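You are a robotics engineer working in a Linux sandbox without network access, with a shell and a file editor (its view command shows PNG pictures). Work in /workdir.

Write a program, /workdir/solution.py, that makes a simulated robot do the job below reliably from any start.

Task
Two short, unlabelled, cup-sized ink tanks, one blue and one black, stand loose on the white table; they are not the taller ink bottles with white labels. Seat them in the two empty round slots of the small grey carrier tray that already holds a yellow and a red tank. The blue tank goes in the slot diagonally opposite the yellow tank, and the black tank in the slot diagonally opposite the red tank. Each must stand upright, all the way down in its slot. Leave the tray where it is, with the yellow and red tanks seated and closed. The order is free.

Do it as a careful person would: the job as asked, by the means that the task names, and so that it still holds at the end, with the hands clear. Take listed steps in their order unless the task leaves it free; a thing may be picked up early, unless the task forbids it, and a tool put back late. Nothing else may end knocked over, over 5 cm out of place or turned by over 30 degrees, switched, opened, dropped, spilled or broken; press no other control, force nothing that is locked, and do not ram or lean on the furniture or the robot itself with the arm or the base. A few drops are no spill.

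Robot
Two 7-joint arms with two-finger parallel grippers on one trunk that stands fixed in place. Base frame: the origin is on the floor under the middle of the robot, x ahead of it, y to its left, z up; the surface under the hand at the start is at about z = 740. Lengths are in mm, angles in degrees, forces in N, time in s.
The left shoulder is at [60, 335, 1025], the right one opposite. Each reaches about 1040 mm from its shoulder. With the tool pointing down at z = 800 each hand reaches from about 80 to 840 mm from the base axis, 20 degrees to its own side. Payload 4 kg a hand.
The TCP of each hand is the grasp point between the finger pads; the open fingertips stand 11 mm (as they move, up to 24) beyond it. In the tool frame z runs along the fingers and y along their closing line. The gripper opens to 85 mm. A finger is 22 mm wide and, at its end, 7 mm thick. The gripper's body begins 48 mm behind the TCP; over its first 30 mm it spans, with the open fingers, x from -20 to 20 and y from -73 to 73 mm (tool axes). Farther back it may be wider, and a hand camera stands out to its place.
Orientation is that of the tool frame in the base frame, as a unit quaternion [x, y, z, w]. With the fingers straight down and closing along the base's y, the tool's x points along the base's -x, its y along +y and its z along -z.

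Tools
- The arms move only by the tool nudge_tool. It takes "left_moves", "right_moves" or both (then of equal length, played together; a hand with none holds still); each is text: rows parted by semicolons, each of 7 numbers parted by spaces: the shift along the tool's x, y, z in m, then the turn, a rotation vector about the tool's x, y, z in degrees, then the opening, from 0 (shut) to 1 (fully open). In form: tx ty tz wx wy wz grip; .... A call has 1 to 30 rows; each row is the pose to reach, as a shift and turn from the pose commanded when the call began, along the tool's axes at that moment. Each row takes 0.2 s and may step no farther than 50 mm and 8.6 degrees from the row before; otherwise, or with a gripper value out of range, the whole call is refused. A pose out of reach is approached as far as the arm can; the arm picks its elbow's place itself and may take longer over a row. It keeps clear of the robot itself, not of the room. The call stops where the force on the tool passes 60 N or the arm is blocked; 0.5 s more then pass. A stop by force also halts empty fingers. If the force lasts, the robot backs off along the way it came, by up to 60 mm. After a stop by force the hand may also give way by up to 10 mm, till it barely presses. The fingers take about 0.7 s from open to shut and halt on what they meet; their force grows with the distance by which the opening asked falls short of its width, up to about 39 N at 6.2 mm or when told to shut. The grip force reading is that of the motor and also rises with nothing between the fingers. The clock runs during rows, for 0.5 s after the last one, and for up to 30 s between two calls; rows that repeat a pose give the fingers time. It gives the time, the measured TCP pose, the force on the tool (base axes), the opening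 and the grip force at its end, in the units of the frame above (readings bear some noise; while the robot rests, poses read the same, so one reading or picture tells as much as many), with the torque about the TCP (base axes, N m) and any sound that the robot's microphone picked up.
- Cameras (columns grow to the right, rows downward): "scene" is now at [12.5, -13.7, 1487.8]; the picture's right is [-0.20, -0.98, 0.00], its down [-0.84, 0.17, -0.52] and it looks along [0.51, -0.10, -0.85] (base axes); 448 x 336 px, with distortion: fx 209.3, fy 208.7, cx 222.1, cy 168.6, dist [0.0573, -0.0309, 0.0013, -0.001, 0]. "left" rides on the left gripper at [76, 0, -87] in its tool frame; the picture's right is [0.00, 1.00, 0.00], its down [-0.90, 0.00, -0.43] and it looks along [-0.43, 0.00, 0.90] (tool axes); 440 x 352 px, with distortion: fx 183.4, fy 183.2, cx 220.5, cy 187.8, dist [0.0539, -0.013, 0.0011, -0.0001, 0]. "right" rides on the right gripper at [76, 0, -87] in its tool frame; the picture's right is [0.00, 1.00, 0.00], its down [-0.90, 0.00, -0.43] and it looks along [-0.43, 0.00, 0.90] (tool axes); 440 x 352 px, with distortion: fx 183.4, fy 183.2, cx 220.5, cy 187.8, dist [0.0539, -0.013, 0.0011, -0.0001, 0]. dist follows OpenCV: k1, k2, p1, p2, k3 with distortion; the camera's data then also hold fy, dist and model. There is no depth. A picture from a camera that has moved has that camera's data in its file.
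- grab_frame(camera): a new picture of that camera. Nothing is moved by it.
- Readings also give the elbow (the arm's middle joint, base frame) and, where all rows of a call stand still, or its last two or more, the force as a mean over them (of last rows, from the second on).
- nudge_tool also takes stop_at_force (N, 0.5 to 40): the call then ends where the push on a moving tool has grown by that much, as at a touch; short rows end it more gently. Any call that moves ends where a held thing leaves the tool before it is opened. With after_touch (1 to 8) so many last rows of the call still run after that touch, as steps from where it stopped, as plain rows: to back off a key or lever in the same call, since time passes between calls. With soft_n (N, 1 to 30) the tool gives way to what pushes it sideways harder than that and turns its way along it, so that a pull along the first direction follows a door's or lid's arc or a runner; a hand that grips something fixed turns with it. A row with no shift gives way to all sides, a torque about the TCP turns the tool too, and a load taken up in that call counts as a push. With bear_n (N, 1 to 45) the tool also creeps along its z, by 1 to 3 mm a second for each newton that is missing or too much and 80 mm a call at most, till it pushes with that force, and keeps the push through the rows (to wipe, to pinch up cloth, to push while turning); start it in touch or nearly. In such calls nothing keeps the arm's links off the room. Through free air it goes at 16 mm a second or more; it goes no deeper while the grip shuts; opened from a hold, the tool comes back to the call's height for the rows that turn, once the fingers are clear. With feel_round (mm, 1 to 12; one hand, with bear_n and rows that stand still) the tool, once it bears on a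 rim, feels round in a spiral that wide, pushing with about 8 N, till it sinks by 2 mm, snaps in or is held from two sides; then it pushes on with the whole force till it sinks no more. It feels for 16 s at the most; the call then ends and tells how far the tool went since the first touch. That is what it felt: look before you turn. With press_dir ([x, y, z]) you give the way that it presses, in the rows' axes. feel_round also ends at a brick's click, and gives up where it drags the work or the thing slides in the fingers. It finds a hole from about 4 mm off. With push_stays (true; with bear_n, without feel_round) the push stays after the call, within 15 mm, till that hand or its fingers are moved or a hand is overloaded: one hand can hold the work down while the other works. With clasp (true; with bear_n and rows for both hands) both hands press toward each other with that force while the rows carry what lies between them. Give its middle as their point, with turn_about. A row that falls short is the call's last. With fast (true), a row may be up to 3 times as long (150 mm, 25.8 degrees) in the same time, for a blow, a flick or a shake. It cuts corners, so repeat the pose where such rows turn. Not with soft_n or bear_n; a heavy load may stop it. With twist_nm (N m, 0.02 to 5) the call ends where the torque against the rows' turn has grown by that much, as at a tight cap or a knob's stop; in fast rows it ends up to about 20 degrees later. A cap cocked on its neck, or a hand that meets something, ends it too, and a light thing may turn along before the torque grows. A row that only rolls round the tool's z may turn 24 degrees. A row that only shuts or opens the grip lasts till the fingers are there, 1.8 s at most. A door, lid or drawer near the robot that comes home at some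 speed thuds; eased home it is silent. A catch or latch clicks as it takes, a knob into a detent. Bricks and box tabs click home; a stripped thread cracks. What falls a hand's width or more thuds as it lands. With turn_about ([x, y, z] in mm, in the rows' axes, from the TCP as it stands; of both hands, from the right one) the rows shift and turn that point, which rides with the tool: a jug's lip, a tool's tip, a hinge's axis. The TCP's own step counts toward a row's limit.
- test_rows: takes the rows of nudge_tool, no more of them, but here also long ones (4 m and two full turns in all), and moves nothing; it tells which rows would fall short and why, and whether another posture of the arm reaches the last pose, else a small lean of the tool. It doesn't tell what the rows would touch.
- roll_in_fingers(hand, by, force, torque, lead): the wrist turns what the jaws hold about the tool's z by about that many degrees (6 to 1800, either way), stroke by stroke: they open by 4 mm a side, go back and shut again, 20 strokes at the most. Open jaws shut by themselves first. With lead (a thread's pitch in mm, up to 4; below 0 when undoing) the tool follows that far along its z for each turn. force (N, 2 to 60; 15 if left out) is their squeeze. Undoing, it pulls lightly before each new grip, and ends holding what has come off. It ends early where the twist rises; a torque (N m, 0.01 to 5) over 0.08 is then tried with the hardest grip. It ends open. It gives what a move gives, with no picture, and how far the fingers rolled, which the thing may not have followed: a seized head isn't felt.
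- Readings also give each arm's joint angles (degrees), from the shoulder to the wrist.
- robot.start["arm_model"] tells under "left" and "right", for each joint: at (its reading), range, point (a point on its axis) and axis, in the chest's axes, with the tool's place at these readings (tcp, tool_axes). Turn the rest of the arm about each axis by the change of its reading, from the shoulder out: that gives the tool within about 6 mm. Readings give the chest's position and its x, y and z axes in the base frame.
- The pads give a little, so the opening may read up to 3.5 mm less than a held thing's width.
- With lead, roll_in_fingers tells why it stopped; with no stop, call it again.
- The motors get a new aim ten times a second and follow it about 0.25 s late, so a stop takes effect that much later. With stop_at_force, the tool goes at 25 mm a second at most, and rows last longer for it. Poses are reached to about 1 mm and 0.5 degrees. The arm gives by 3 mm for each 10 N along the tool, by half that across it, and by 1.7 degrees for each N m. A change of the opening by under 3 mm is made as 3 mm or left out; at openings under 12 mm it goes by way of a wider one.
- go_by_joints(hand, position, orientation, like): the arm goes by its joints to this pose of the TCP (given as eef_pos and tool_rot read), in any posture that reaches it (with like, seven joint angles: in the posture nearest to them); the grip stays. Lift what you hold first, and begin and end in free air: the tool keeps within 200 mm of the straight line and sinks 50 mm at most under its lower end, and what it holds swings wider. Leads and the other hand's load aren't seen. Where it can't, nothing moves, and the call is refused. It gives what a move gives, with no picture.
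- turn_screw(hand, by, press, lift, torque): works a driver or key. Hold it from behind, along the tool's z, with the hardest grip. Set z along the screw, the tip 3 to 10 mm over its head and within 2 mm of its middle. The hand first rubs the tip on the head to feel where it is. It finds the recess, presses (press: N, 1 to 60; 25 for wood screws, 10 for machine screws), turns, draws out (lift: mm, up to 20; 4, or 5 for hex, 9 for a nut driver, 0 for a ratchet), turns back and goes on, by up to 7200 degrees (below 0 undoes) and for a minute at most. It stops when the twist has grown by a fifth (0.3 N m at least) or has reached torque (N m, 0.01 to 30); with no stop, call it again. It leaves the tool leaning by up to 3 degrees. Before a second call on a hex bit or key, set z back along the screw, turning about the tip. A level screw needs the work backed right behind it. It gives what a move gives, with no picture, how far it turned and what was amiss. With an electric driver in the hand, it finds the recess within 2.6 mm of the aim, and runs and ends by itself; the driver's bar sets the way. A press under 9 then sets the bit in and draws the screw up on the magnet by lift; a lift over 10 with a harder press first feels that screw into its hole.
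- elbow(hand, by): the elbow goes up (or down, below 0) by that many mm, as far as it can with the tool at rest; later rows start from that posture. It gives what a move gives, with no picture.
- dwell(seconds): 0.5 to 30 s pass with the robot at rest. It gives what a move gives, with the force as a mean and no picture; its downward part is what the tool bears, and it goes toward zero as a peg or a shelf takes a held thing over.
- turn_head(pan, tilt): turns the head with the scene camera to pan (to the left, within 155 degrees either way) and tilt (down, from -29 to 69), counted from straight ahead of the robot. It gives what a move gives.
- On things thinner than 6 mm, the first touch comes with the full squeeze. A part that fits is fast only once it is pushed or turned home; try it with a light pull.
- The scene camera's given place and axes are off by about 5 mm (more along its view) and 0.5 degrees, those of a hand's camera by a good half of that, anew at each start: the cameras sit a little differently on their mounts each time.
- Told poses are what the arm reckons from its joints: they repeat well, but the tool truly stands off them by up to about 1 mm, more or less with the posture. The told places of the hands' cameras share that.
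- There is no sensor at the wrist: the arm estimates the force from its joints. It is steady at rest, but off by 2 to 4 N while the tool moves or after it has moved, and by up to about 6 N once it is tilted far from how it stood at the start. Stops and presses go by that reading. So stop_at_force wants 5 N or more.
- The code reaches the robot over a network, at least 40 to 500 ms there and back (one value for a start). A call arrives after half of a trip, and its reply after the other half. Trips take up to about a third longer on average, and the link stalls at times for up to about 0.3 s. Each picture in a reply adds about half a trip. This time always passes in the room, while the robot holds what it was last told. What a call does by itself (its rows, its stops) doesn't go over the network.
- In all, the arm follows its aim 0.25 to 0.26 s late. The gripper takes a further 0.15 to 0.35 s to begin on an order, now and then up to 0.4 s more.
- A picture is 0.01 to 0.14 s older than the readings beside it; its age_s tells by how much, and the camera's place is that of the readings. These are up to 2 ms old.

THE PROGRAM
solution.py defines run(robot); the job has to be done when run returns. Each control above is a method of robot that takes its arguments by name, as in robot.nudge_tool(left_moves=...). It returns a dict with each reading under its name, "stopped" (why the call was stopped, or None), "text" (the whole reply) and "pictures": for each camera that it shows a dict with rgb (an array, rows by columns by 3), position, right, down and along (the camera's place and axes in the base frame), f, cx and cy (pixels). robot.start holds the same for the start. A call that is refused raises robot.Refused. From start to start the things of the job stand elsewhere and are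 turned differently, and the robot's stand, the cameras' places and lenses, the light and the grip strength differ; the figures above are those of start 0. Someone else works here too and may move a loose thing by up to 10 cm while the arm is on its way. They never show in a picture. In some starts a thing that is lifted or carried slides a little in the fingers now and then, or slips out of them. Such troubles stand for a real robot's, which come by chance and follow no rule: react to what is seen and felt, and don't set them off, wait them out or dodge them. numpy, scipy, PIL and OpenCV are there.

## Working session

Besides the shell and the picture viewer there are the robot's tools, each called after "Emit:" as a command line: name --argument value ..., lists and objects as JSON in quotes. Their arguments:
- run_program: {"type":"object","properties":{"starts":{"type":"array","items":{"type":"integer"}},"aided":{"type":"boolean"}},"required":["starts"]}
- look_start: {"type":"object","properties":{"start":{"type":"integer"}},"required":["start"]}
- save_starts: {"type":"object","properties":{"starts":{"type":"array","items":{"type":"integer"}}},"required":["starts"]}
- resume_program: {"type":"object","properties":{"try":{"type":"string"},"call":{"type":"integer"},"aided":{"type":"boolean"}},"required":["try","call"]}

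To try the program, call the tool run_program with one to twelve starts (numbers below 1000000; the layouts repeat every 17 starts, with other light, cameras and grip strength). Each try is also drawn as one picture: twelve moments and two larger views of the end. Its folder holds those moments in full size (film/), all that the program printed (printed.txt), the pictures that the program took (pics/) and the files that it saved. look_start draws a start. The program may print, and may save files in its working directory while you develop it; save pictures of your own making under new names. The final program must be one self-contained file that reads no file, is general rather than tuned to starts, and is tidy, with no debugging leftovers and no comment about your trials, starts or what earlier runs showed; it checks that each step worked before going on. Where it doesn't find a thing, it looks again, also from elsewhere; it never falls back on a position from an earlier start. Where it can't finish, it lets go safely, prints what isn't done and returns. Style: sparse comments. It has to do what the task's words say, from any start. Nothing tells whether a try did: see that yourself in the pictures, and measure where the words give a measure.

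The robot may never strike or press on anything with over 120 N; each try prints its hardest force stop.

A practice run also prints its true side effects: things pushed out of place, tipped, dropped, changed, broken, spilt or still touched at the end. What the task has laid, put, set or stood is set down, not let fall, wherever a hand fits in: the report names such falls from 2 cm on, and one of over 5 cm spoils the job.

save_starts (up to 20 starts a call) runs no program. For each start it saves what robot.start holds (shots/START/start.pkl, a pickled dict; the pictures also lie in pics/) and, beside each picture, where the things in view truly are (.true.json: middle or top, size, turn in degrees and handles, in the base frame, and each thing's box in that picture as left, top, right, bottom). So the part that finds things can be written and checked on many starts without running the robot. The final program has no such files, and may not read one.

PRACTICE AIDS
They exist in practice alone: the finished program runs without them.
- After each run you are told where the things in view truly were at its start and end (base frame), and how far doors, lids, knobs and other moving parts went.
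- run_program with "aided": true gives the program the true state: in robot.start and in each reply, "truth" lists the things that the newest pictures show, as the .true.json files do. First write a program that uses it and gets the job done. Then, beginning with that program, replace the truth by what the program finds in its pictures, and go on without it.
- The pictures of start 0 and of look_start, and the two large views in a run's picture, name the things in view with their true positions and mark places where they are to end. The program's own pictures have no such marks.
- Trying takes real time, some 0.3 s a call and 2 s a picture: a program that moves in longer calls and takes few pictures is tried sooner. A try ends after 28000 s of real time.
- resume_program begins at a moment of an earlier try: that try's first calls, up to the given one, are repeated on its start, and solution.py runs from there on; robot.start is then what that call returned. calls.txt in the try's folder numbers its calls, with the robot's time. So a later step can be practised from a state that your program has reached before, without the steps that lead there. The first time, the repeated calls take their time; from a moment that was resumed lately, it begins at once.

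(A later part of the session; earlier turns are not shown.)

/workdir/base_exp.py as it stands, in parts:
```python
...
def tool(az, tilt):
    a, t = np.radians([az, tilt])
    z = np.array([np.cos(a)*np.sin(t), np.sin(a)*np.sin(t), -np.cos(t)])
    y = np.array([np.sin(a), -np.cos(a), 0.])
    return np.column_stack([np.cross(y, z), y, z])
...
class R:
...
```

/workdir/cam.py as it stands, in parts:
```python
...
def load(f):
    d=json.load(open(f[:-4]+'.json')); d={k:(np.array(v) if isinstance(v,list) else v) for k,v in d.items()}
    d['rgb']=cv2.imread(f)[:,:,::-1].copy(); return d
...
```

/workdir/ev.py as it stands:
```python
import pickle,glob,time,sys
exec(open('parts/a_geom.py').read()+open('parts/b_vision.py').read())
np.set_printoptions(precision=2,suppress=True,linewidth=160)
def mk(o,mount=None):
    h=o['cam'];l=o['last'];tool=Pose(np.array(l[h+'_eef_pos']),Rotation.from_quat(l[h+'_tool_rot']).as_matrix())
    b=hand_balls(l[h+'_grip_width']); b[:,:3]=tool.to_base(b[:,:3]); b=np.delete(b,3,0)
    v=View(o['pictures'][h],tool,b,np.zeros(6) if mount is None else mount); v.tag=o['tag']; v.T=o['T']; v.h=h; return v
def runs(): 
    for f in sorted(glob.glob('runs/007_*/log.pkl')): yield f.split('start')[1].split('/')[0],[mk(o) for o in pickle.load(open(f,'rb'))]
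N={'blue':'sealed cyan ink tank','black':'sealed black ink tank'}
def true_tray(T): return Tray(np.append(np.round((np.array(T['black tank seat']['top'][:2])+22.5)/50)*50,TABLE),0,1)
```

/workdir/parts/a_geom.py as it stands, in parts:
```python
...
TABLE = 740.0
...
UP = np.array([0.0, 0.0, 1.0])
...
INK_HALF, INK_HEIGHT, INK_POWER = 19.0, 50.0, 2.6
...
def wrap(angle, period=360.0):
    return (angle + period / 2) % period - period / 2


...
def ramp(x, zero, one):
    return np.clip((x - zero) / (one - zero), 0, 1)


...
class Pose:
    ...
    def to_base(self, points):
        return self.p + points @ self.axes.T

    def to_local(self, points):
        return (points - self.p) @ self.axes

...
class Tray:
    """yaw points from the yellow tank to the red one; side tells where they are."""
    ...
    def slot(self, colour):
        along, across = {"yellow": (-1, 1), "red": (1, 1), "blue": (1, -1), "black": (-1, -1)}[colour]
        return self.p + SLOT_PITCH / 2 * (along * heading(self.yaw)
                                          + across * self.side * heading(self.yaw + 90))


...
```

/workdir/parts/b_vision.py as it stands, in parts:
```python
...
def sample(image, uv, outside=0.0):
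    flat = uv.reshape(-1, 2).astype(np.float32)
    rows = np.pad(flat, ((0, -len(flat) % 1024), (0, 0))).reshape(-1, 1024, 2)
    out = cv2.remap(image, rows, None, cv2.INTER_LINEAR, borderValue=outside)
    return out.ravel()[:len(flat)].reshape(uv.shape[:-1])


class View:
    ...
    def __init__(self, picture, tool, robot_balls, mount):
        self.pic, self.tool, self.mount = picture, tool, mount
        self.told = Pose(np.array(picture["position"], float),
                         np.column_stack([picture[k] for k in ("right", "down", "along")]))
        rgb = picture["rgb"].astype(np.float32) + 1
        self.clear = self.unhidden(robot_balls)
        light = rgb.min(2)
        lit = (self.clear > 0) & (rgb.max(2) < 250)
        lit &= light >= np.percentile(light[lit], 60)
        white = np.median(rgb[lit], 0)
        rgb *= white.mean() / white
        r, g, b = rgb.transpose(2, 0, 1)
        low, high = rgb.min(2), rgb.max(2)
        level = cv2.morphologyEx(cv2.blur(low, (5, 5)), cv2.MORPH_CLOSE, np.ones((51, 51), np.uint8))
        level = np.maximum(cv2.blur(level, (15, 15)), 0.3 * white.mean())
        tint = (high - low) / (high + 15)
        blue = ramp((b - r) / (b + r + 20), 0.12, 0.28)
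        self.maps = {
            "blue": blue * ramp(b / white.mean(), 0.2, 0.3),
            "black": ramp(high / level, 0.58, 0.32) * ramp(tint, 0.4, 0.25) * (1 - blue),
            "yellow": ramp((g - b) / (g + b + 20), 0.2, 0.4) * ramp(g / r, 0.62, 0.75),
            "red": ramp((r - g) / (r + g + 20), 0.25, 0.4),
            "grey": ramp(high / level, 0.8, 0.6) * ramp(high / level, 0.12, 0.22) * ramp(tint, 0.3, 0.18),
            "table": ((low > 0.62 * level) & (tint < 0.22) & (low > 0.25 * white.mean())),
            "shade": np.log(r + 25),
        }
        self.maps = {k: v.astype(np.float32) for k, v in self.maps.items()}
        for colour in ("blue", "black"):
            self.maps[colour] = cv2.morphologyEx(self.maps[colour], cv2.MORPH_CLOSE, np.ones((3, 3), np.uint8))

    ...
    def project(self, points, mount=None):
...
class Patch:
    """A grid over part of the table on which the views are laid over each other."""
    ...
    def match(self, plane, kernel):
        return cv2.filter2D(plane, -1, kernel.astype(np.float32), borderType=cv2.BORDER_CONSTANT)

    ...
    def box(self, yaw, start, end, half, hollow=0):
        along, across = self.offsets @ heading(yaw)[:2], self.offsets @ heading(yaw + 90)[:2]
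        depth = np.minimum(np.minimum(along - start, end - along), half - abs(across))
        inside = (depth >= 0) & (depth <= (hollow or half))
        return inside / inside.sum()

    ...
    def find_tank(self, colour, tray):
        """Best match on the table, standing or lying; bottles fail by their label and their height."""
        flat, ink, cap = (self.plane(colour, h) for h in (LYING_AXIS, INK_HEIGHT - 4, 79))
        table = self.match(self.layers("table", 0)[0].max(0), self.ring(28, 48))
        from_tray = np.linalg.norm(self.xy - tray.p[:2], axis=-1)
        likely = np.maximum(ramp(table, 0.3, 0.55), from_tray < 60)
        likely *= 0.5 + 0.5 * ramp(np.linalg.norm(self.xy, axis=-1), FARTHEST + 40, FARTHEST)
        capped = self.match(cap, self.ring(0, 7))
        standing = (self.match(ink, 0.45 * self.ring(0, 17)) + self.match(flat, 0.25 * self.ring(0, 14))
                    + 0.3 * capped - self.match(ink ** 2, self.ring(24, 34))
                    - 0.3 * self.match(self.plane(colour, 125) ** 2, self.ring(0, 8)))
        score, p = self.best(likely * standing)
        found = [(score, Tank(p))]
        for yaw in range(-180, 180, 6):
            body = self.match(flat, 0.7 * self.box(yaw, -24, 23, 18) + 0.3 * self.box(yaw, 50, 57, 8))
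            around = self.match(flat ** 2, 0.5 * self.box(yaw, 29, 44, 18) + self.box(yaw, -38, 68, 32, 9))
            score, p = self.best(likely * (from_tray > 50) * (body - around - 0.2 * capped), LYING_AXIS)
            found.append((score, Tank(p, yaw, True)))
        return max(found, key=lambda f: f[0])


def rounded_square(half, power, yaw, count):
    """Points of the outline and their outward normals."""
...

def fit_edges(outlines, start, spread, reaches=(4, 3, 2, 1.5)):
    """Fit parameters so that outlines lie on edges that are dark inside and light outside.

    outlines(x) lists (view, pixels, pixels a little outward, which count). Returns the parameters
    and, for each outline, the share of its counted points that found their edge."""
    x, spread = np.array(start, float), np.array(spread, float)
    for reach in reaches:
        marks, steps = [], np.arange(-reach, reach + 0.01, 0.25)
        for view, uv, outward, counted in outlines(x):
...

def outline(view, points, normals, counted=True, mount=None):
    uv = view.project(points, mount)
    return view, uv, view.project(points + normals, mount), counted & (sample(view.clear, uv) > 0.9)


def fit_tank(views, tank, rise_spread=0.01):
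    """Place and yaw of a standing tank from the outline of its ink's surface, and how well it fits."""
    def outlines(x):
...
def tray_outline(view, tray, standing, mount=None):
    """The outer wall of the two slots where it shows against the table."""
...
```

```bash
cd /workdir && python3 - <<'E'
s=open('parts/b_vision.py').read()
s=s.replace('''            body = self.match(flat, 0.7 * self.box(yaw, -24, 23, 18) + 0.3 * self.box(yaw, 50, 57, 8))
''','''            body = self.match(flat, self.box(yaw, -24, 23, 18))
            body *= 0.5 + 0.5 * ramp(self.match(flat, self.box(yaw, 50, 57, 8)), 0.05, 0.45)
''')
open('parts/b_vision.py','w').write(s)
E
cat > e2.py <<'E'
exec(open('ev.py').read())
rng=np.random.default_rng(0)
rows=[]
for s,V in runs():
    for c in N:
        vs=[v for v in V if v.tag==N[c]][:2]; tr=vs[0].T[N[c]]; p=np.array(tr['centre']); p[2]=740
        t=time.time()
        P=Patch(vs,p-120,p+120,2.); sc,k=P.find_tank(c,true_tray(vs[0].T))
        k2,q=fit_tank(vs,k)
        out=[fit_tank([v],k) for v in vs]
        print(s,c,vs[0].h,'coarse %.2f'%sc,k.lying,(k.p-p)[:2],'fit',(k2.p-p)[:2],'yaw %.0f'%wrap(k2.yaw-tr['yaw'],90),'q %.2f'%q,'single',[((o.p-p)[:2].round(1).tolist(),round(wrap(o.yaw-tr['yaw'],90)),round(float(qq),2)) for o,qq in out],'%.1fs'%(time.time()-t))
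        row=[]
        for v in vs:
            pts,_=rounded_square(INK_HALF,INK_POWER,k2.yaw,32); uv=v.project(pts+k2.p+UP*INK_HEIGHT); u=uv.mean(0).round().astype(int)
            im=cv2.resize(v.pic['rgb'][u[1]-30:u[1]+30,u[0]-30:u[0]+30,::-1],None,fx=3,fy=3,interpolation=cv2.INTER_CUBIC)
            for a in (uv-u+30.5)*3-.5: cv2.circle(im,tuple(a.round().astype(int)),1,(0,255,0),-1)
            row.append(im)
        rows.append(np.hstack(row))
cv2.imwrite('m1.png',np.vstack([np.hstack(rows[i:i+4]) for i in range(0,16,4)]))
E
python3 e2.py
```

```text
18 blue right coarse 0.95 False [-2.  6.] fit [-1.86  3.43] yaw -6 q 0.79 single [([-1.9, 4.4], -19, 0.73), ([-2.4, 3.4], -4, 0.86)] 1.8s
18 black right coarse 0.75 False [96. 56.] fit [86.08 53.09] yaw -30 q 0.43 single [([92.8, 50.2], -29, 0.32), ([85.9, 53.4], -28, 0.74)] 1.6s
19 blue right coarse 0.72 False [2. 2.] fit [-1.    1.23] yaw -19 q 0.65 single [([-0.0, 2.3], -22, 0.76), ([0.0, -1.4], 13, 0.52)] 1.6s
19 black right coarse 0.85 False [ 2. -2.] fit [-1.51  0.01] yaw -37 q 0.63 single [([-1.7, 0.0], -10, 0.72), ([-1.3, -0.3], -39, 0.59)] 1.9s
21 blue right coarse 0.92 False [ 0. -2.] fit [-2.66 -3.87] yaw 4 q 0.77 single [([0.9, -0.3], -7, 0.74), ([-2.3, -4.3], 2, 0.64)] 1.6s
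21 black right coarse 0.75 False [-2. -2.] fit [-1.52 -4.4 ] yaw -5 q 0.74 single [([2.0, -1.1], -14, 0.82), ([-1.0, -5.0], 4, 0.67)] 1.9s
23 blue left coarse 0.95 False [8. 0.] fit [4.57 1.42] yaw -1 q 0.81 single [([10.4, 1.8], 9, 0.76), ([4.6, 0.5], 35, 0.73)] 1.7s
23 black right coarse 0.58 False [84. 46.] fit [82.09 40.74] yaw -30 q 0.39 single [([82.3, 40.8], -31, 0.7), ([90.3, 44.5], -44, 0.84)] 1.7s
25 blue right coarse 0.94 False [2. 4.] fit [0.36 1.25] yaw 5 q 0.73 single [([0.9, 1.8], -4, 0.78), ([0.4, 1.2], 20, 0.67)] 2.3s
25 black right coarse 0.75 False [ 2. -2.] fit [0.49 0.44] yaw -0 q 0.80 single [([6.0, -0.0], -2, 0.8), ([0.4, 0.3], -1, 0.81)] 2.2s
26 blue right coarse 0.95 False [0. 6.] fit [-1.82  3.63] yaw 12 q 0.74 single [([-1.3, 3.9], -4, 0.82), ([-1.6, 3.4], 15, 0.73)] 1.6s
26 black right coarse 0.67 False [ 78. -62.] fit [ 80.23 -64.47] yaw -34 q 0.44 single [([80.3, -64.4], -36, 0.73), ([82.9, -58.4], -41, 0.34)] 1.3s
28 blue right coarse 0.95 False [2. 4.] fit [0.9  0.81] yaw 34 q 0.64 single [([4.1, 3.4], -13, 0.84), ([0.9, 0.3], 41, 0.64)] 2.0s
28 black right coarse 0.87 False [ 2. -2.] fit [0.38 0.2 ] yaw -14 q 0.79 single [([5.8, 0.1], -14, 0.86), ([-0.0, -0.4], 0, 0.75)] 2.3s
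31 blue right coarse 0.94 False [6. 6.] fit [3.77 2.75] yaw 10 q 0.68 single [([7.1, 7.1], 5, 0.67), ([3.3, 2.7], 8, 0.66)] 2.3s
31 black right coarse 0.93 False [8. 2.] fit [4.7  1.06] yaw 1 q 0.86 single [([8.9, 1.5], 19, 0.73), ([4.5, 1.2], 4, 0.83)] 1.8s
```

View /workdir/m1.png

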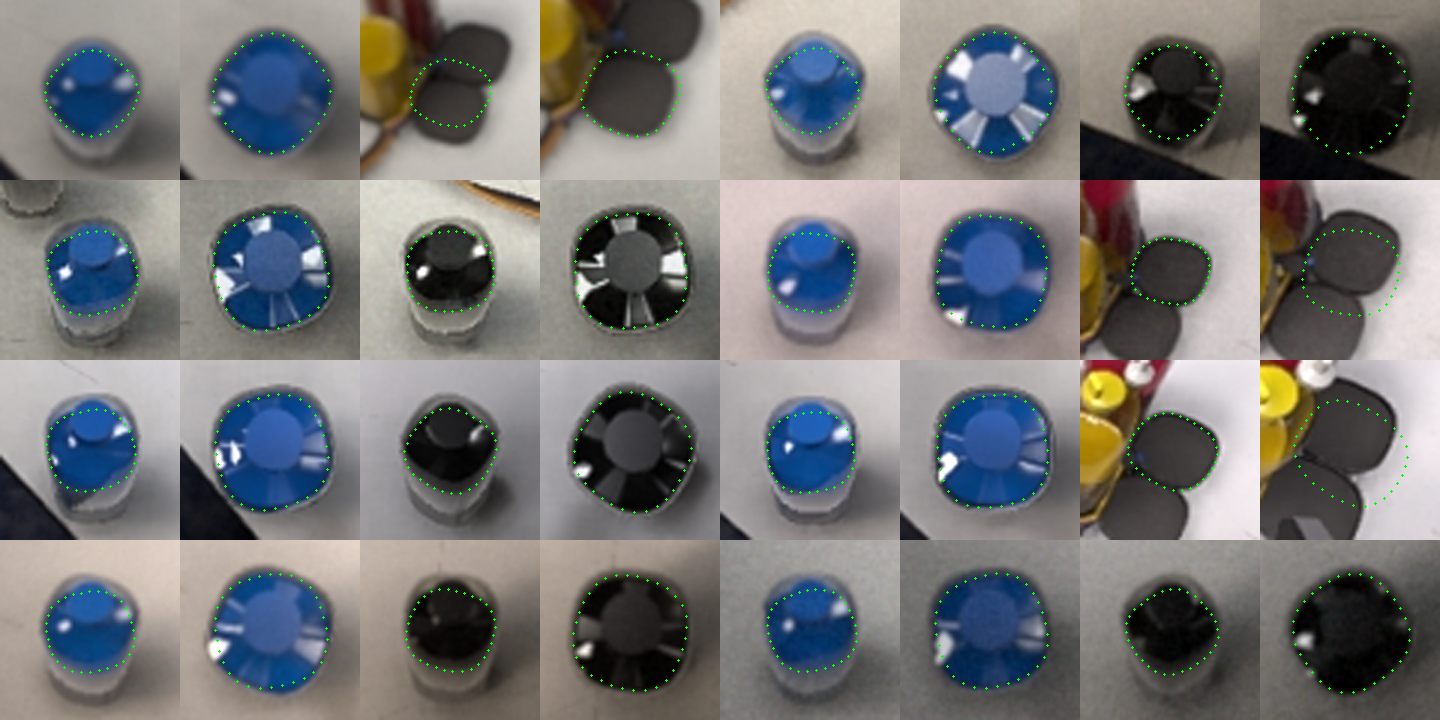

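```bash
cd /workdir && cat > e3.py <<'E'
exec(open('ev.py').read())
rows=[]
for s,V in runs():
    vs=[v for v in V if v.tag=='tray']; T=vs[0].T; t0=true_tray(T); t=time.time()
    st=[t0.slot('yellow')+UP*3,t0.slot('red')+UP*3]+[np.array(T[n]['centre'])-UP*42 for n in N.values()]
    def ol(x,vs=vs): return [tray_outline(v,Tray(np.append(x[:2],TABLE),x[2],1),st,x[3:]) for v in vs]
    x,q=fit_edges(ol,np.r_[t0.p[:2],0,np.zeros(6)],(5,5,5,1.5,1.5,2,.3,.3,.3))
    one=[fit_edges(lambda x:ol(x,[v]),np.r_[t0.p[:2],0,np.zeros(6)],(5,5,5,*[1e-3]*6))[0] for v in vs]
    print(s,x[:2]-t0.p[:2],x[2:],np.array(q),'single',[(o[:3]-[*t0.p[:2],0]).round(1).tolist() for o in one],'%.1f'%(time.time()-t))
    row=[]
    for v,uv,_,ok in ol(x):
        u=uv.mean(0).round().astype(int)
        im=cv2.resize(v.pic['rgb'][u[1]-58:u[1]+58,u[0]-58:u[0]+58,::-1],None,fx=2,fy=2,interpolation=cv2.INTER_CUBIC)
        for a in (uv[ok]-u+58.5)*2-.5: cv2.circle(im,tuple(a.round().astype(int)),0,(0,255,0),-1)
        row.append(im)
    rows.append(np.hstack(row))
cv2.imwrite('m1.png',np.vstack([np.hstack(rows[i:i+2]) for i in range(0,8,2)]))
print(T['black tank seat'],T['cyan tank seat'],T['ink tank holder'],T[N['blue']])
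E
python3 e3.py
```

```text
18 [-1.61 -0.35] [-0.13  1.26  1.08 -8.12 -0.05  0.52 -0.01] [1.   1.   0.82] single [[-0.2, 4.0, 0.3], [-3.6, 3.7, 0.4], [-6.0, 2.9, 1.3]] 5.8
19 [0.61 3.25] [ 0.15 -0.78 -2.41 -0.17  0.01  0.01  0.06] [1.   1.   0.78] single [[-2.2, 2.7, 0.3], [-0.7, 1.2, 0.6], [-1.6, 0.3, 1.1]] 4.0
21 [-3.1  -1.79] [ 0.39 -2.47 -0.64 -4.82  0.18  0.26  0.36] [1. 1. 1.] single [[-4.8, -2.2, 0.6], [-4.3, -3.1, 0.8], [-3.5, -3.3, 1.1]] 5.7
23 [-0.47  2.09] [ 0.35 -0.99  1.54 -6.6  -0.22  0.11  0.06] [1.   1.   0.95] single [[2.1, 2.2, 0.8], [1.3, 4.2, 0.8], [0.4, 3.9, 1.1]] 5.5
25 [0.5  1.14] [ 0.06 -0.36 -0.56 -4.03  0.    0.15  0.04] [1. 1. 1.] single [[-0.2, 1.9, 0.1], [-0.5, 1.3, 0.0], [-0.7, 1.2, 0.6]] 5.7
26 [-1.1   0.74] [ 0.52  1.54  0.1  -4.9  -0.26  0.32 -0.07] [1. 1. 1.] single [[0.4, 4.1, 0.4], [-2.4, 4.2, 0.6], [-2.7, 4.0, 0.8]] 5.2
28 [-0.74  0.65] [ 0.05 -0.53  0.08 -3.97 -0.22  0.12  0.02] [1.   1.   0.85] single [[0.3, 1.1, 0.4], [0.1, 2.0, 0.5], [-1.3, 1.2, 1.1]] 4.5
31 [2.1  1.59] [ 0.6   0.07  1.06 -3.84 -0.19  0.24  0.1 ] [1.   1.   0.87] single [[4.0, 3.2, 0.8], [2.6, 4.5, 1.3], [1.9, 3.8, 1.3]] 5.4
{'name': 'black tank seat', 'top': [828.0, -22.0, 743.0], 'size': [43.0, 43.0], 'yaw': -90.0} {'name': 'cyan tank seat', 'top': [873.0, -22.0, 743.0], 'size': [43.0, 43.0], 'yaw': -90.0} {'name': 'ink tank holder', 'centre': [850.0, 0.0, 746.0], 'size': [89.0, 90.0, 12.0], 'yaw': -90.0, 'tilt': 0, 'foot_top_z': [740.0, 752.0]} {'name': 'sealed cyan ink tank', 'centre': [616.0, 147.0, 782.0], 'size': [41.0, 41.0, 83.0], 'yaw': 138.0, 'tilt': 0, 'foot_top_z': [740.0, 823.0]}
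```

View /workdir/m1.png

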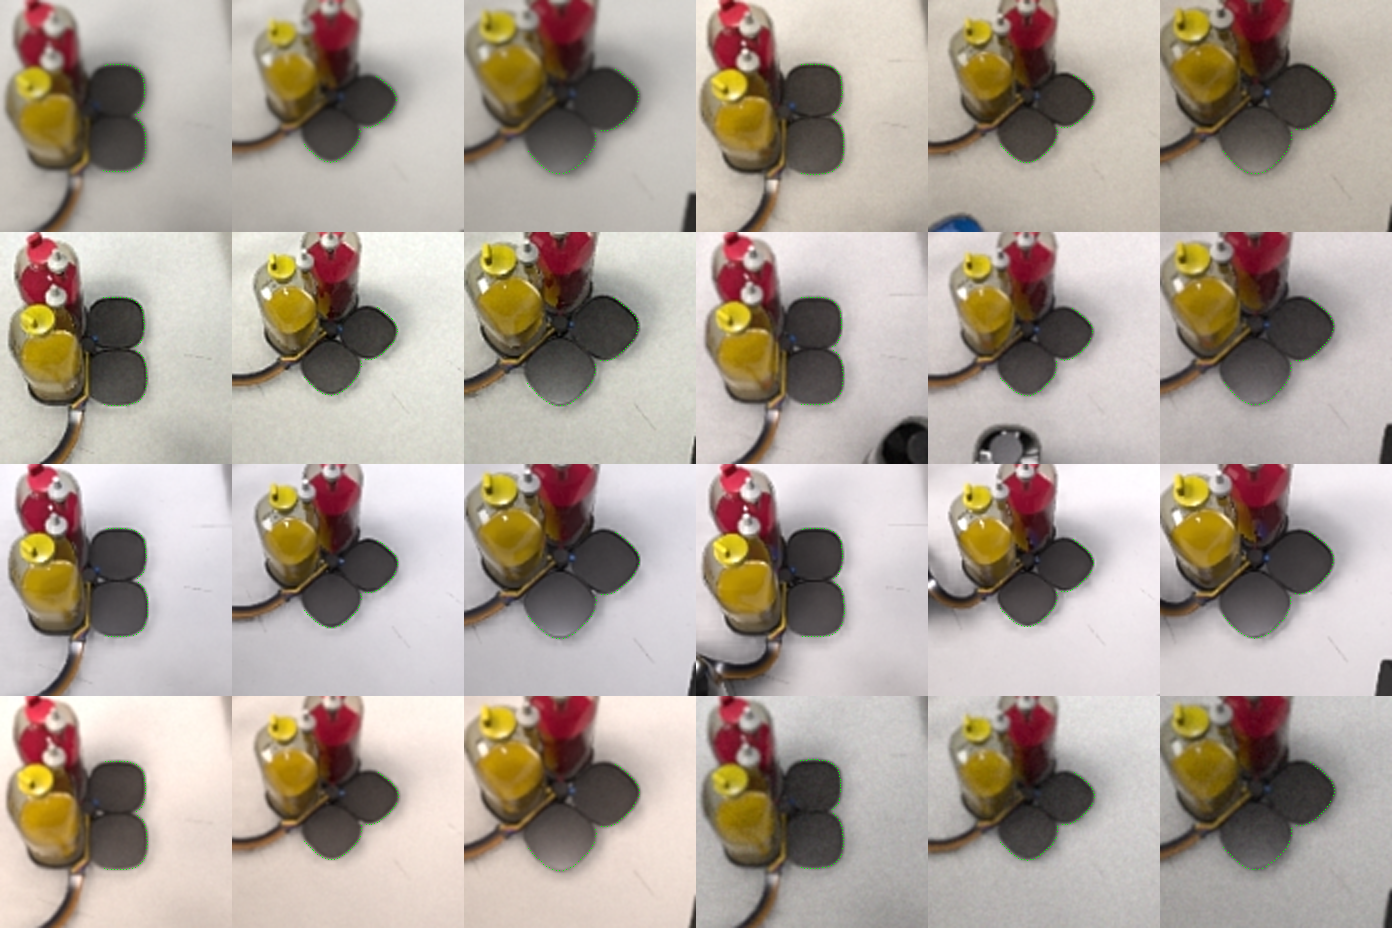

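```bash
cd /workdir && cat > e0.py <<'E'
exec(open('ev.py').read())
rows=[]
for s,V in runs():
    for c in N:
        vs=[v for v in V if v.tag=='held'+N[c]]
        if vs:
            v=vs[0]; p=np.array(v.T[N[c]]['centre']); u=v.project(p+UP*8).round().astype(int)
            print(s,c,v.tool.to_local(p),v.T[N[c]]['yaw']-v.tool.az,u)
            rows.append(cv2.resize(v.pic['rgb'][u[1]-55:u[1]+55,u[0]-55:u[0]+55,::-1],None,fx=3,fy=3,interpolation=cv2.INTER_CUBIC))
rows+= [rows[0]*0]*(-len(rows)%4)
cv2.imwrite('m1.png',np.vstack([np.hstack(rows[i:i+4]) for i in range(0,len(rows),4)]))
E
python3 e0.py
```

```text
18 blue [ 2.4  -0.25 18.92] -129.2080824192372 [221 214]
18 black [ 2.65 -0.27 18.41] 5.065440175314166 [220 214]
19 blue [ 2.86  0.26 19.  ] 51.54633783069261 [222 214]
19 black [ 2.61  0.15 19.35] -100.6392442912705 [222 214]
23 blue [ 1.36 -1.8  19.62] 173.38220994587542 [218 217]
25 blue [ 2.97  0.31 18.76] -80.29687584714526 [222 217]
25 black [ 2.5   0.14 18.54] 147.6136583695736 [223 216]
26 blue [ 2.73 -0.01 18.19] 88.0073722840452 [220 214]
28 blue [ 2.48 -0.3  19.42] -21.839741331557207 [222 215]
28 black [ 2.75 -0.85 18.99] -95.97800795950337 [221 215]
31 blue [ 2.65 -0.37 18.59] 96.41491520885398 [219 218]
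31 black [ 2.48 -0.53 18.45] -144.57742310054581 [220 218]
```

View /workdir/m1.png

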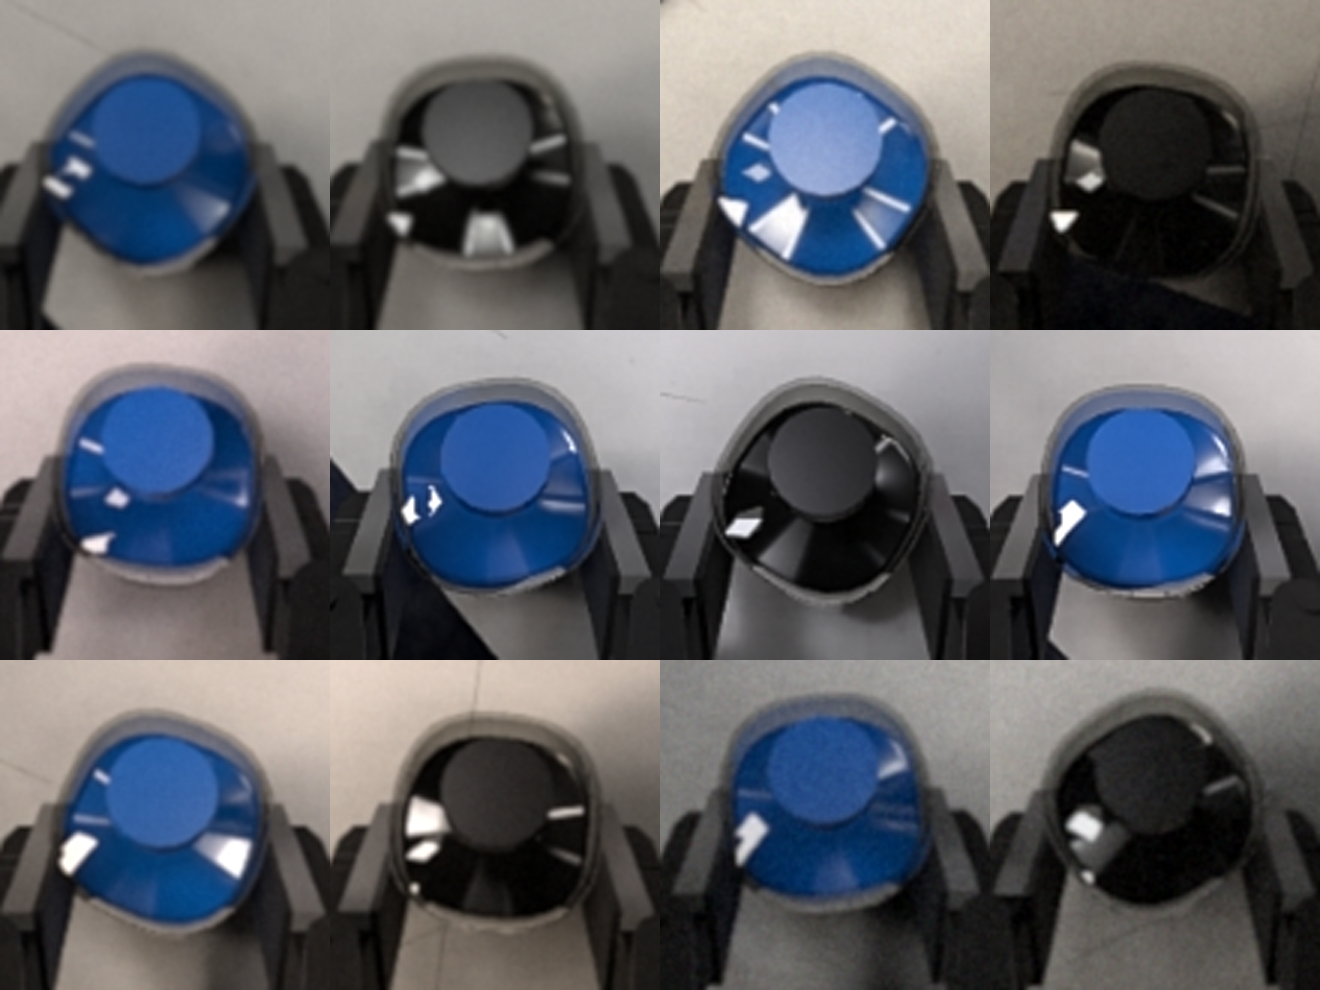

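```bash
cd /workdir && python3 - <<'E'
s=open('parts/b_vision.py').read()
s=s.replace('''"shade": np.log(r + 25),''','''"shade": r / white.mean(),''')
a=s.index('def fit_edges'); b=s.index('def outline')
s=s[:a]+'''def find_edges(view, uv, outward, counted, reach):
    """Near each pixel, the edge that is dark inside and light outside, and how far it is trusted."""
    steps = np.arange(-reach, reach + 0.01, 0.25)
    normal = (outward - uv) / (np.linalg.norm(outward - uv, axis=1, keepdims=True) + 1e-9)
    line = uv[:, None] + steps[:, None] * normal[:, None]
    light, dark = (sample(view.maps["shade"], line + s * normal[:, None]) for s in (0.8, -0.8))
    rise, contrast = light - dark, (light - dark) / (light + 0.2)
    peak = (contrast * (1 - 0.3 * (steps / reach) ** 2)).argmax(1)
    near = rise * (abs(steps - steps[peak, None]) <= 1.8)
    weight = np.maximum(near - 0.6 * near.max(1, keepdims=True), 0)
    shift = (weight * steps).sum(1) / (weight.sum(1) + 1e-9)
    trust = counted * ramp(contrast.max(1), 0.06, 0.2) * (abs(steps[peak]) < reach)
    return uv + shift[:, None] * normal, normal, trust


def fit_edges(outlines, start, spread, reaches=(5, 3.5, 2.5, 2.5)):
    """Fit parameters, each within about its spread of its start, so that outlines lie on edges.

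    outlines(x) lists (view, pixels, pixels a little outward, which count). Returns the parameters
    and, for each outline, the share of its counted points that found their edge."""
    start, spread, z = np.array(start, float), np.array(spread, float), np.zeros(len(start))
    for reach in reaches:
        drawn = outlines(start + z * spread)
        edges, normals, trust = map(np.concatenate, zip(*(find_edges(*o, reach) for o in drawn)))

        def misses(z):
            return ((np.vstack([o[1] for o in outlines(start + z * spread)]) - edges) * normals).sum(1)

        miss = misses(z)
        slope = np.column_stack([misses(z + 0.01 * e) - miss for e in np.eye(len(z))]) / 0.01
        step = 0 * z
        for scale in (reach / 2, reach / 4, reach / 6, reach / 6, reach / 6):
            weight = 4 * trust / (1 + ((miss + slope @ step) / scale) ** 2)
            step = -np.linalg.solve(slope.T * weight @ slope + np.eye(len(z)), slope.T * weight @ miss + z)
        z = z + step
    hits = np.split((abs(misses(z)) < 0.7) & (trust > 0.3), np.cumsum([len(o[1]) for o in drawn])[:-1])
    return start + z * spread, [hit.sum() / max(o[3].sum(), 12) for hit, o in zip(hits, drawn)]


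'''+s[b:]
open('parts/b_vision.py','w').write(s)
E
cat > e4.py <<'E'
exec(open('ev.py').read())
G=float(sys.argv[1])
for s,V in runs():
    for v in V: v.maps['shade']=v.maps['shade']**G
    T=V[6].T; t0=true_tray(T); t=time.time()
    vs=[v for v in V if v.tag=='tray']+[V[i] for i in (0,3,5)]
    st=[t0.slot('yellow')+UP*3,t0.slot('red')+UP*3]+[np.array(T[n]['centre'])-UP*42 for n in N.values()]
    def ol(x,vs=vs):
        global SLOT_HALF,SLOT_POWER,SLOT_PITCH,SLOT_RIM
        SLOT_HALF,SLOT_POWER,SLOT_PITCH,SLOT_RIM=x[9:]
        return [tray_outline(v,Tray(np.append(x[:2],TABLE),x[2],1),st,x[3:9]) for v in vs]
    x,q=fit_edges(ol,np.r_[t0.p[:2],0,np.zeros(6),22.3,2.9,45,6],(.6,.6,.3,2,2,4,.3,.3,.3,1,.5,.01,2))
    print(s,x[:2]-t0.p[:2],x[2:],np.array(q),'%.1f'%(time.time()-t))
E
python3 e4.py 1; python3 e4.py 2
```

```text
18 [-1.74 -1.04] [ 0.14  3.18  0.85 -1.44 -0.03  0.12 -0.28 21.6   2.76 45.    4.26] [1.   1.   0.84 1.   1.   1.  ] 0.6
19 [1.09 1.96] [ 0.21  0.25 -2.34  1.6  -0.06 -0.    0.09 22.43  2.75 45.    3.99] [1.   1.   0.83 1.   1.   1.  ] 0.7
21 [-3.09 -1.94] [-0.01 -0.59  0.6   3.17  0.64 -0.23  0.84 21.09  2.84 45.    5.87] [1.   0.93 1.   1.   1.   0.9 ] 0.7
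23 [-0.47  1.1 ] [ 0.23 -0.47  2.25 -2.63 -0.05  0.06  0.15 21.78  2.77 45.    5.36] [1. 1. 1. 1. 1. 1.] 0.9
25 [0.43 0.6 ] [ 0.04 -0.02  0.56 -0.61  0.23  0.11 -0.05 21.88  2.83 45.    5.14] [1. 1. 1. 1. 1. 1.] 0.7
26 [-0.92 -0.02] [ 0.1   2.45 -0.14 -2.23 -0.3   0.13  0.16 21.86  2.75 45.    5.2 ] [1. 1. 1. 1. 1. 1.] 0.5
28 [-0.84  0.16] [ 0.18 -0.32 -0.05  1.83 -0.17  0.09 -0.03 21.72  2.82 45.    4.71] [1.   1.   0.95 1.   1.   1.  ] 1.0
31 [2.05 0.53] [ 0.2   1.98  1.72 -0.47 -0.11 -0.14  0.61 22.01  2.78 45.    4.69] [1.  1.  0.9 1.  1.  1. ] 0.9
18 [-1.76 -1.13] [ 0.12  3.37  0.6  -2.13 -0.05  0.08 -0.31 21.97  2.76 45.    5.38] [1.   1.   0.86 1.   1.   1.  ] 0.8
19 [1.09 1.92] [ 0.2   0.31 -2.51  1.32 -0.07 -0.02  0.07 22.61  2.75 45.    4.61] [1.   1.   0.95 1.   1.   1.  ] 0.8
21 [-3.08 -1.9 ] [-0.06 -0.47  0.56  3.09  0.63 -0.27  0.86 21.25  2.83 45.    6.08] [1.   0.9  1.   1.   1.   0.86] 0.6
23 [-0.43  1.06] [ 0.24 -0.36  2.25 -2.82 -0.03  0.05  0.09 21.95  2.77 45.    5.96] [1. 1. 1. 1. 1. 1.] 0.6
25 [0.46 0.59] [-0.01  0.19  0.54 -0.83  0.23  0.07 -0.04 22.05  2.83 45.    5.52] [1. 1. 1. 1. 1. 1.] 0.7
26 [-1.01 -0.06] [ 0.05  2.38 -0.04 -2.49 -0.28  0.14  0.13 21.97  2.74 45.    5.81] [1.   1.   0.97 1.   1.   1.  ] 0.7
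28 [-0.83  0.11] [ 0.16 -0.14 -0.28  1.25 -0.19  0.06 -0.05 21.95  2.83 45.    5.6 ] [1.   1.   0.97 1.   1.   1.  ] 0.5
31 [2.06 0.45] [ 0.16  2.1   1.56 -0.9  -0.11 -0.17  0.58 22.26  2.76 45.    5.68] [1.  1.  0.9 1.  1.  1. ] 0.7
```

```bash
cd /workdir && cat > e0.py <<'E'
exec(open('ev.py').read())
for s,V in runs():
    T=V[6].T; print(s,T['black tank seat']['top'],T['cyan tank seat']['top'],T['ink tank holder']['centre'],T['ink tank holder']['yaw'])
    for v in [V[i] for i in (0,3,5,6,7,8,1,2)]:
        print('   ',v.h,v.tool.p,v.tool.to_local(v.told.p),Rotation.from_matrix(v.tool.axes.T@v.told.axes@(V[1].tool.axes.T@V[1].told.axes).T).as_rotvec(degrees=True),v.pic.get('age_s'),v.pic['f'],v.pic['cx'],v.pic['cy'])
    if s=='21': break
E
python3 e0.py
```

```text
18 [777.0, -72.0, 743.0] [822.0, -72.0, 743.0] [800.0, -50.0, 746.0] -90.0
    right [ 400.9 -259.4 1000.2] [ 75.     0.49 -86.65] [ 0.13  0.12 -0.07] 0.032 183.4 220.5 187.8
    right [ 569.9 -220.5  999.8] [ 74.76  -0.03 -86.34] [ 0.01  0.09 -0.01] 0.014 183.4 220.5 187.8
    right [ 479.4   20.3 1000.2] [ 74.7    0.6  -86.26] [ 0.13 -0.06 -0.09] 0.023 183.4 220.5 187.8
    right [679.9 -71.  879.5] [ 74.8    0.34 -86.64] [-0.03  0.15  0.  ] 0.023 183.4 220.5 187.8
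    right [ 689.1 -159.7  900.6] [ 74.81  -0.46 -86.11] [ 0.    0.05 -0.  ] 0.041 183.4 220.5 187.8
    right [ 724.7 -123.6  864. ] [ 74.32  -0.32 -86.63] [-0.04  0.14  0.  ] 0.014 183.4 220.5 187.8
    left [ 400.   260.  1000.1] [ 76.76  -0.32 -86.58] [-0. -0.  0.] 0.022 183.4 220.5 187.8
    left [570.4 219.8 999.7] [ 76.26  -0.   -87.06] [-0.02  0.12 -0.01] 0.035 183.4 220.5 187.8
19 [778.0, -22.0, 743.0] [823.0, -22.0, 743.0] [800.0, 0.0, 746.0] -90.0
    right [ 400.4 -260.8  999.8] [ 74.54  -0.5  -86.18] [0.11 0.02 0.  ] 0.039 183.4 220.5 187.8
    right [ 570.  -219.6 1000.2] [ 74.13  -0.14 -86.1 ] [ 0.19  0.09 -0.  ] 0.029 183.4 220.5 187.8
    right [ 480.5   20.6 1000. ] [ 74.52   0.01 -85.89] [ 0.2  -0.03 -0.04] 0.05 183.4 220.5 187.8
    right [680.3 -20.9 878.8] [ 74.38  -0.48 -86.63] [ 0.15  0.08 -0.  ] 0.052 183.4 220.5 187.8
    right [ 691.  -109.5  900.6] [ 75.06  -1.32 -86.25] [ 0.04  0.07 -0.07] 0.051 183.4 220.5 187.8
    right [724.9 -74.4 864.7] [ 75.07  -1.16 -86.  ] [ 0.03  0.02 -0.13] 0.027 183.4 220.5 187.8
    left [399.9 259.5 999.8] [ 75.88  -0.35 -86.53] [ 0. -0. -0.] 0.024 183.4 220.5 187.8
    left [569.8 220.4 998.5] [ 76.14  -0.24 -86.64] [ 0.12  0.09 -0.02] 0.034 183.4 220.5 187.8
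21 [728.0, -22.0, 743.0] [773.0, -22.0, 743.0] [750.0, 0.0, 746.0] -90.0
    right [ 399.3 -260.4 1000.4] [ 74.42  -1.13 -85.81] [ 0.05  0.08 -0.14] 0.119 183.4 220.5 187.8
    right [ 570.6 -219.8  999.8] [ 74.31  -1.2  -85.82] [ 0.05  0.03 -0.09] 0.101 183.4 220.5 187.8
    right [ 479.2   19.6 1000.3] [ 74.88  -0.89 -85.86] [ 0.09 -0.02 -0.13] 0.098 183.4 220.5 187.8
    right [631.2 -19.3 880.6] [ 74.38  -1.63 -85.88] [ 0.02  0.11 -0.1 ] 0.108 183.4 220.5 187.8
    right [ 640.9 -110.   899.6] [ 75.57  -1.46 -85.39] [ 0.06 -0.02 -0.07] 0.103 183.4 220.5 187.8
    right [674.8 -74.  864.4] [ 75.41  -1.34 -85.56] [ 0.11  0.01 -0.14] 0.115 183.4 220.5 187.8
    left [ 399.5  260.3 1000.2] [ 76.15   0.12 -86.65] [ 0. -0.  0.] 0.097 183.4 220.5 187.8
    left [570.3 219.2 999.3] [ 76.41  -0.14 -86.8 ] [ 0.08  0.05 -0.19] 0.118 183.4 220.5 187.8
```

```bash
cd /workdir && cat > e0.py <<'E'
import pickle,numpy as np
from scipy.spatial.transform import Rotation as R
np.set_printoptions(precision=2,suppress=True,linewidth=160)
for s in range(0,17,2):
    S=pickle.load(open('shots/%d/start.pkl'%s,'rb'))
    for h in ('left','right'):
        p=S['pictures'][h]; M=R.from_quat(S[h+'_tool_rot']).as_matrix()
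        C=M.T@np.column_stack([p[k] for k in ('right','down','along')])
        print(s,h,p['f'],p['cx'],p['cy'],p['dist'][:2],(np.array(p['position'])-S[h+'_eef_pos'])@M,R.from_matrix(C).as_euler('zyx',degrees=True),end=' | ')
    print(S['pictures']['scene']['f'],S['chest position'])
E
python3 e0.py
cat > e4.py <<'E'
exec(open('ev.py').read())
for s,V in runs():
    for v in V: v.maps['shade']=v.maps['shade']**2
    T=V[6].T; t0=true_tray(T); t=time.time()
    vs=[v for v in V if v.tag=='tray']+[V[i] for i in (0,3,5)]
    st=[t0.slot('yellow')+UP*3,t0.slot('red')+UP*3]+[np.array(T[n]['centre'])-UP*42 for n in N.values()]
    SLOT_HALF,SLOT_POWER,SLOT_PITCH,SLOT_RIM=22,2.78,45,5.7
    def ol(x,vs=vs):
        for v in vs: v.pic=dict(v.pic,f=183.4*x[10],fy=183.2*x[10],cx=220.5+x[11],cy=187.8+x[12])
        return [tray_outline(v,Tray(x[:3],x[3],1),st,x[4:10]) for v in vs]
    for sp in ((5,5,.01,1,2,2,4,.3,.3,.3,1e-5,1e-5,1e-5),(5,5,3,1,2,2,4,.3,.3,.3,1e-5,1e-5,1e-5),(5,5,.01,1,2,2,4,.3,.3,.3,.02,2,2)):
        x,q=fit_edges(ol,np.r_[t0.p,0,np.zeros(6),1,0,0],sp)
        o=ol(x); rms=[]
        for oo in o:
            e,n,w=find_edges(*oo,2.5); rms.append(np.sqrt((((oo[1]-e)*n).sum(1)**2*w).sum()/w.sum()))
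        print(s,x[:3]-t0.p,x[3:10],'%.3f'%x[10],x[11:],np.array(rms))
E
python3 e4.py
```

```text
0 left 183.4 220.5 187.8 [ 0.05 -0.01] [ 76.43  -0.1  -86.75] [ 89.84 -25.49  -0.12] | 0 right 183.4 220.5 187.8 [ 0.05 -0.01] [ 75.13   1.05 -84.95] [ 89.84 -25.47  -0.08] | 209.3 [-0.1, -0.1, 1024.8]
2 left 183.4 220.5 187.8 [ 0.05 -0.01] [ 76.4   0.2 -86.6] [ 89.95 -25.44  -0.04] | 2 right 183.4 220.5 187.8 [ 0.05 -0.01] [ 77.23   0.3  -85.75] [ 89.98 -25.45   0.04] | 234.6 [0.2, -0.0, 1024.8]
4 left 183.4 220.5 187.8 [ 0.05 -0.01] [ 76.23  -0.3  -86.75] [ 89.96 -25.44  -0.04] | 4 right 183.4 220.5 187.8 [ 0.05 -0.01] [ 77.4  -0.8 -84.9] [ 90.03 -25.5    0.01] | 195.5 [-0.0, -0.1, 1024.8]
6 left 183.4 220.5 187.8 [ 0.05 -0.01] [ 76.4   -0.15 -86.7 ] [ 89.97 -25.58  -0.11] | 6 right 183.4 220.5 187.8 [ 0.05 -0.01] [ 77.53   0.36 -84.86] [ 89.97 -25.57  -0.12] | 190.6 [-0.2, -0.1, 1024.8]
8 left 183.4 220.5 187.8 [ 0.05 -0.01] [ 76.37  -0.1  -86.75] [ 89.99 -25.52   0.04] | 8 right 183.4 220.5 187.8 [ 0.05 -0.01] [ 76.8   -0.75 -85.5 ] [ 89.91 -25.52   0.01] | 218.1 [-0.2, -0.1, 1024.7]
10 left 183.4 220.5 187.8 [ 0.05 -0.01] [ 76.2   0.2 -86.5] [ 90.04 -25.46  -0.  ] | 10 right 183.4 220.5 187.8 [ 0.05 -0.01] [ 75.1   -0.08 -85.3 ] [ 89.98 -25.47  -0.06] | 214.1 [-0.0, 0.0, 1025.0]
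12 left 183.4 220.5 187.8 [ 0.05 -0.01] [ 76.6  -0.3 -86.5] [ 90.05 -25.46  -0.02] | 12 right 183.4 220.5 187.8 [ 0.05 -0.01] [ 76.66  -1.08 -84.5 ] [ 90.   -25.44  -0.01] | 222.6 [-0.1, 0.1, 1024.6]
14 left 183.4 220.5 187.8 [ 0.05 -0.01] [ 76.27  -0.13 -86.65] [ 89.92 -25.42  -0.04] | 14 right 183.4 220.5 187.8 [ 0.05 -0.01] [ 77.03  -0.9  -84.85] [ 89.99 -25.4   -0.07] | 226.1 [0.1, -0.1, 1024.8]
16 left 183.4 220.5 187.8 [ 0.05 -0.01] [ 76.2   0.1 -86.7] [ 89.99 -25.47   0.  ] | 16 right 183.4 220.5 187.8 [ 0.05 -0.01] [ 75.3   0.3 -84.8] [ 90.06 -25.44  -0.01] | 187.2 [0.0, 0.0, 1024.8]
18 [-2.03 -1.28  0.  ] [ 0.22  3.16  0.8  -2.61 -0.06  0.13 -0.31] 1.000 [-0.  0.] [0.15 0.16 0.41 0.14 0.2  0.12]
18 [-2.01 -1.32  1.52] [ 0.21  3.24  0.27 -4.04 -0.07  0.13 -0.3 ] 1.000 [-0.  0.] [0.14 0.16 0.4  0.14 0.18 0.11]
18 [-2.01 -1.32  0.  ] [ 0.22  3.11  1.04 -3.17 -0.09  0.1  -0.33] 1.001 [-0.18  0.24] [0.14 0.16 0.41 0.14 0.19 0.1 ]
19 [ 1.06  1.98 -0.  ] [ 0.34  0.25 -2.75  2.08 -0.01 -0.08  0.03] 1.000 [-0. -0.] [0.22 0.22 0.38 0.16 0.25 0.23]
19 [ 1.04  2.1  -2.93] [ 0.33  0.07 -1.76  4.75 -0.   -0.07  0.03] 1.000 [-0. -0.] [0.21 0.22 0.4  0.14 0.21 0.23]
19 [ 0.7   2.29 -0.  ] [ 0.33 -0.4  -4.75  7.79  0.06 -0.06  0.05] 0.984 [-0.19 -1.54] [0.11 0.14 0.21 0.15 0.19 0.1 ]
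21 [-3.22 -2.04 -0.  ] [-0.06 -1.48  0.99  0.72  0.58  0.02  0.92] 1.000 [0. 0.] [0.18 0.28 0.27 0.14 0.22 0.71]
21 [-3.23 -2.04 -0.01] [-0.06 -1.48  0.99  0.73  0.58  0.02  0.92] 1.000 [0. 0.] [0.18 0.28 0.27 0.14 0.22 0.71]
21 [-3.21 -2.15 -0.  ] [ 0.1  -0.63  3.03 -5.79  0.58 -0.32  0.79] 1.023 [-0.64  1.33] [0.15 0.33 0.25 0.21 0.23 0.35]
23 [-0.54  1.33 -0.  ] [ 0.36 -0.5   2.21 -2.64 -0.04  0.04  0.08] 1.000 [-0. -0.] [0.07 0.12 0.17 0.13 0.1  0.1 ]
23 [-0.54  1.33 -0.03] [ 0.36 -0.5   2.22 -2.61 -0.04  0.04  0.08] 1.000 [-0. -0.] [0.07 0.12 0.17 0.13 0.1  0.1 ]
23 [-0.57  1.36  0.  ] [ 0.35 -0.52  1.7  -1.24 -0.07  0.1   0.1 ] 0.995 [ 0.2  -0.26] [0.07 0.12 0.16 0.15 0.09 0.1 ]
25 [ 0.49  0.64 -0.  ] [-0.01  0.16  0.42 -0.81  0.23  0.06 -0.05] 1.000 [-0. -0.] [0.09 0.13 0.18 0.12 0.12 0.12]
25 [ 0.48  0.66 -0.78] [-0.01  0.13  0.71 -0.06  0.23  0.06 -0.05] 1.000 [-0. -0.] [0.09 0.13 0.18 0.12 0.11 0.12]
25 [ 0.42  0.7  -0.  ] [ 0.01 -0.18  0.19  0.92  0.12 -0.01 -0.09] 0.995 [-0.45  0.19] [0.09 0.13 0.17 0.12 0.11 0.13]
26 [-1.17 -0.02 -0.  ] [ 0.13  2.28  0.08 -2.53 -0.28  0.15  0.14] 1.000 [-0. -0.] [0.13 0.11 0.18 0.13 0.1  0.1 ]
26 [-1.17 -0.01 -0.43] [ 0.13  2.26  0.23 -2.12 -0.28  0.15  0.13] 1.000 [-0. -0.] [0.13 0.11 0.19 0.13 0.1  0.1 ]
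26 [-1.18 -0.03 -0.  ] [ 0.13  2.24  0.13 -3.24 -0.21  0.12  0.13] 1.003 [-0.11 -0.2 ] [0.12 0.11 0.18 0.13 0.1  0.09]
28 [-0.97  0.13  0.  ] [ 0.24 -0.24 -0.24  1.13 -0.2   0.07 -0.05] 1.000 [ 0. -0.] [0.11 0.16 0.26 0.09 0.09 0.11]
28 [-0.95  0.08  1.57] [ 0.24 -0.16 -0.77 -0.33 -0.2   0.06 -0.05] 1.000 [ 0. -0.] [0.11 0.15 0.26 0.08 0.08 0.11]
28 [-0.95  0.13  0.  ] [ 0.2   0.15 -0.31  0.38 -0.07  0.13  0.  ] 1.003 [ 0.5  -0.45] [0.11 0.15 0.26 0.09 0.09 0.12]
31 [ 2.31  0.35 -0.  ] [ 0.16  2.42  1.45 -0.23 -0.07 -0.23  0.57] 1.000 [-0. -0.] [0.12 0.14 0.43 0.13 0.15 0.2 ]
31 [ 2.3   0.38 -1.63] [ 0.16  2.35  2.    1.27 -0.06 -0.22  0.56] 1.000 [-0. -0.] [0.12 0.14 0.43 0.12 0.13 0.2 ]
31 [ 2.15  0.52 -0.  ] [ 0.17  1.52  0.31  3.16 -0.12 -0.29  0.52] 0.990 [-0.72 -0.58] [0.1  0.14 0.37 0.11 0.12 0.14]
```

```bash
cd /workdir && cat > e0.py <<'E'
exec(open('ev.py').read())
for s,V in runs():
    for h in ('right','left'):
        d=np.array([v.told.p-v.tool.to_base(np.array([76.35,0,-86.7])) for v in V if v.h==h])
        print(s,h,d.mean(0),d.std(0),end=' | ')
    print()
E
python3 e0.py
```

```text
18 right [-0.93 -0.45 -1.31] [0.24 0.26 0.26] | 18 left [ 0.06 -0.11  0.12] [0.27 0.25 0.15] | 
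19 right [-1.13  0.33 -1.7 ] [0.27 0.18 0.26] | 19 left [-0.06 -0.01 -0.21] [0.14 0.27 0.21] | 
21 right [-0.83  1.21 -1.75] [0.17 0.21 0.19] | 21 left [-0.14  0.15 -0.13] [0.17 0.36 0.16] | 
23 right [ 0.02  1.   -1.3 ] [0.23 0.13 0.23] | 23 left [-0.05  0.01  0.04] [0.21 0.29 0.17] | 
25 right [ 0.12  1.35 -1.89] [0.21 0.14 0.19] | 25 left [-0.13  0.09 -0.09] [0.25 0.19 0.14] | 
26 right [-0.8  -0.7  -1.34] [0.32 0.26 0.27] | 26 left [-0.15  0.06 -0.11] [0.32 0.28 0.17] | 
28 right [-0.8   0.65 -1.36] [0.2  0.21 0.14] | 28 left [-0.19 -0.05  0.  ] [0.32 0.11 0.1 ] | 
31 right [ 1.29  0.31 -1.8 ] [0.24 0.31 0.23] | 31 left [0.04 0.12 0.05] [0.27 0.2  0.06] | 
```

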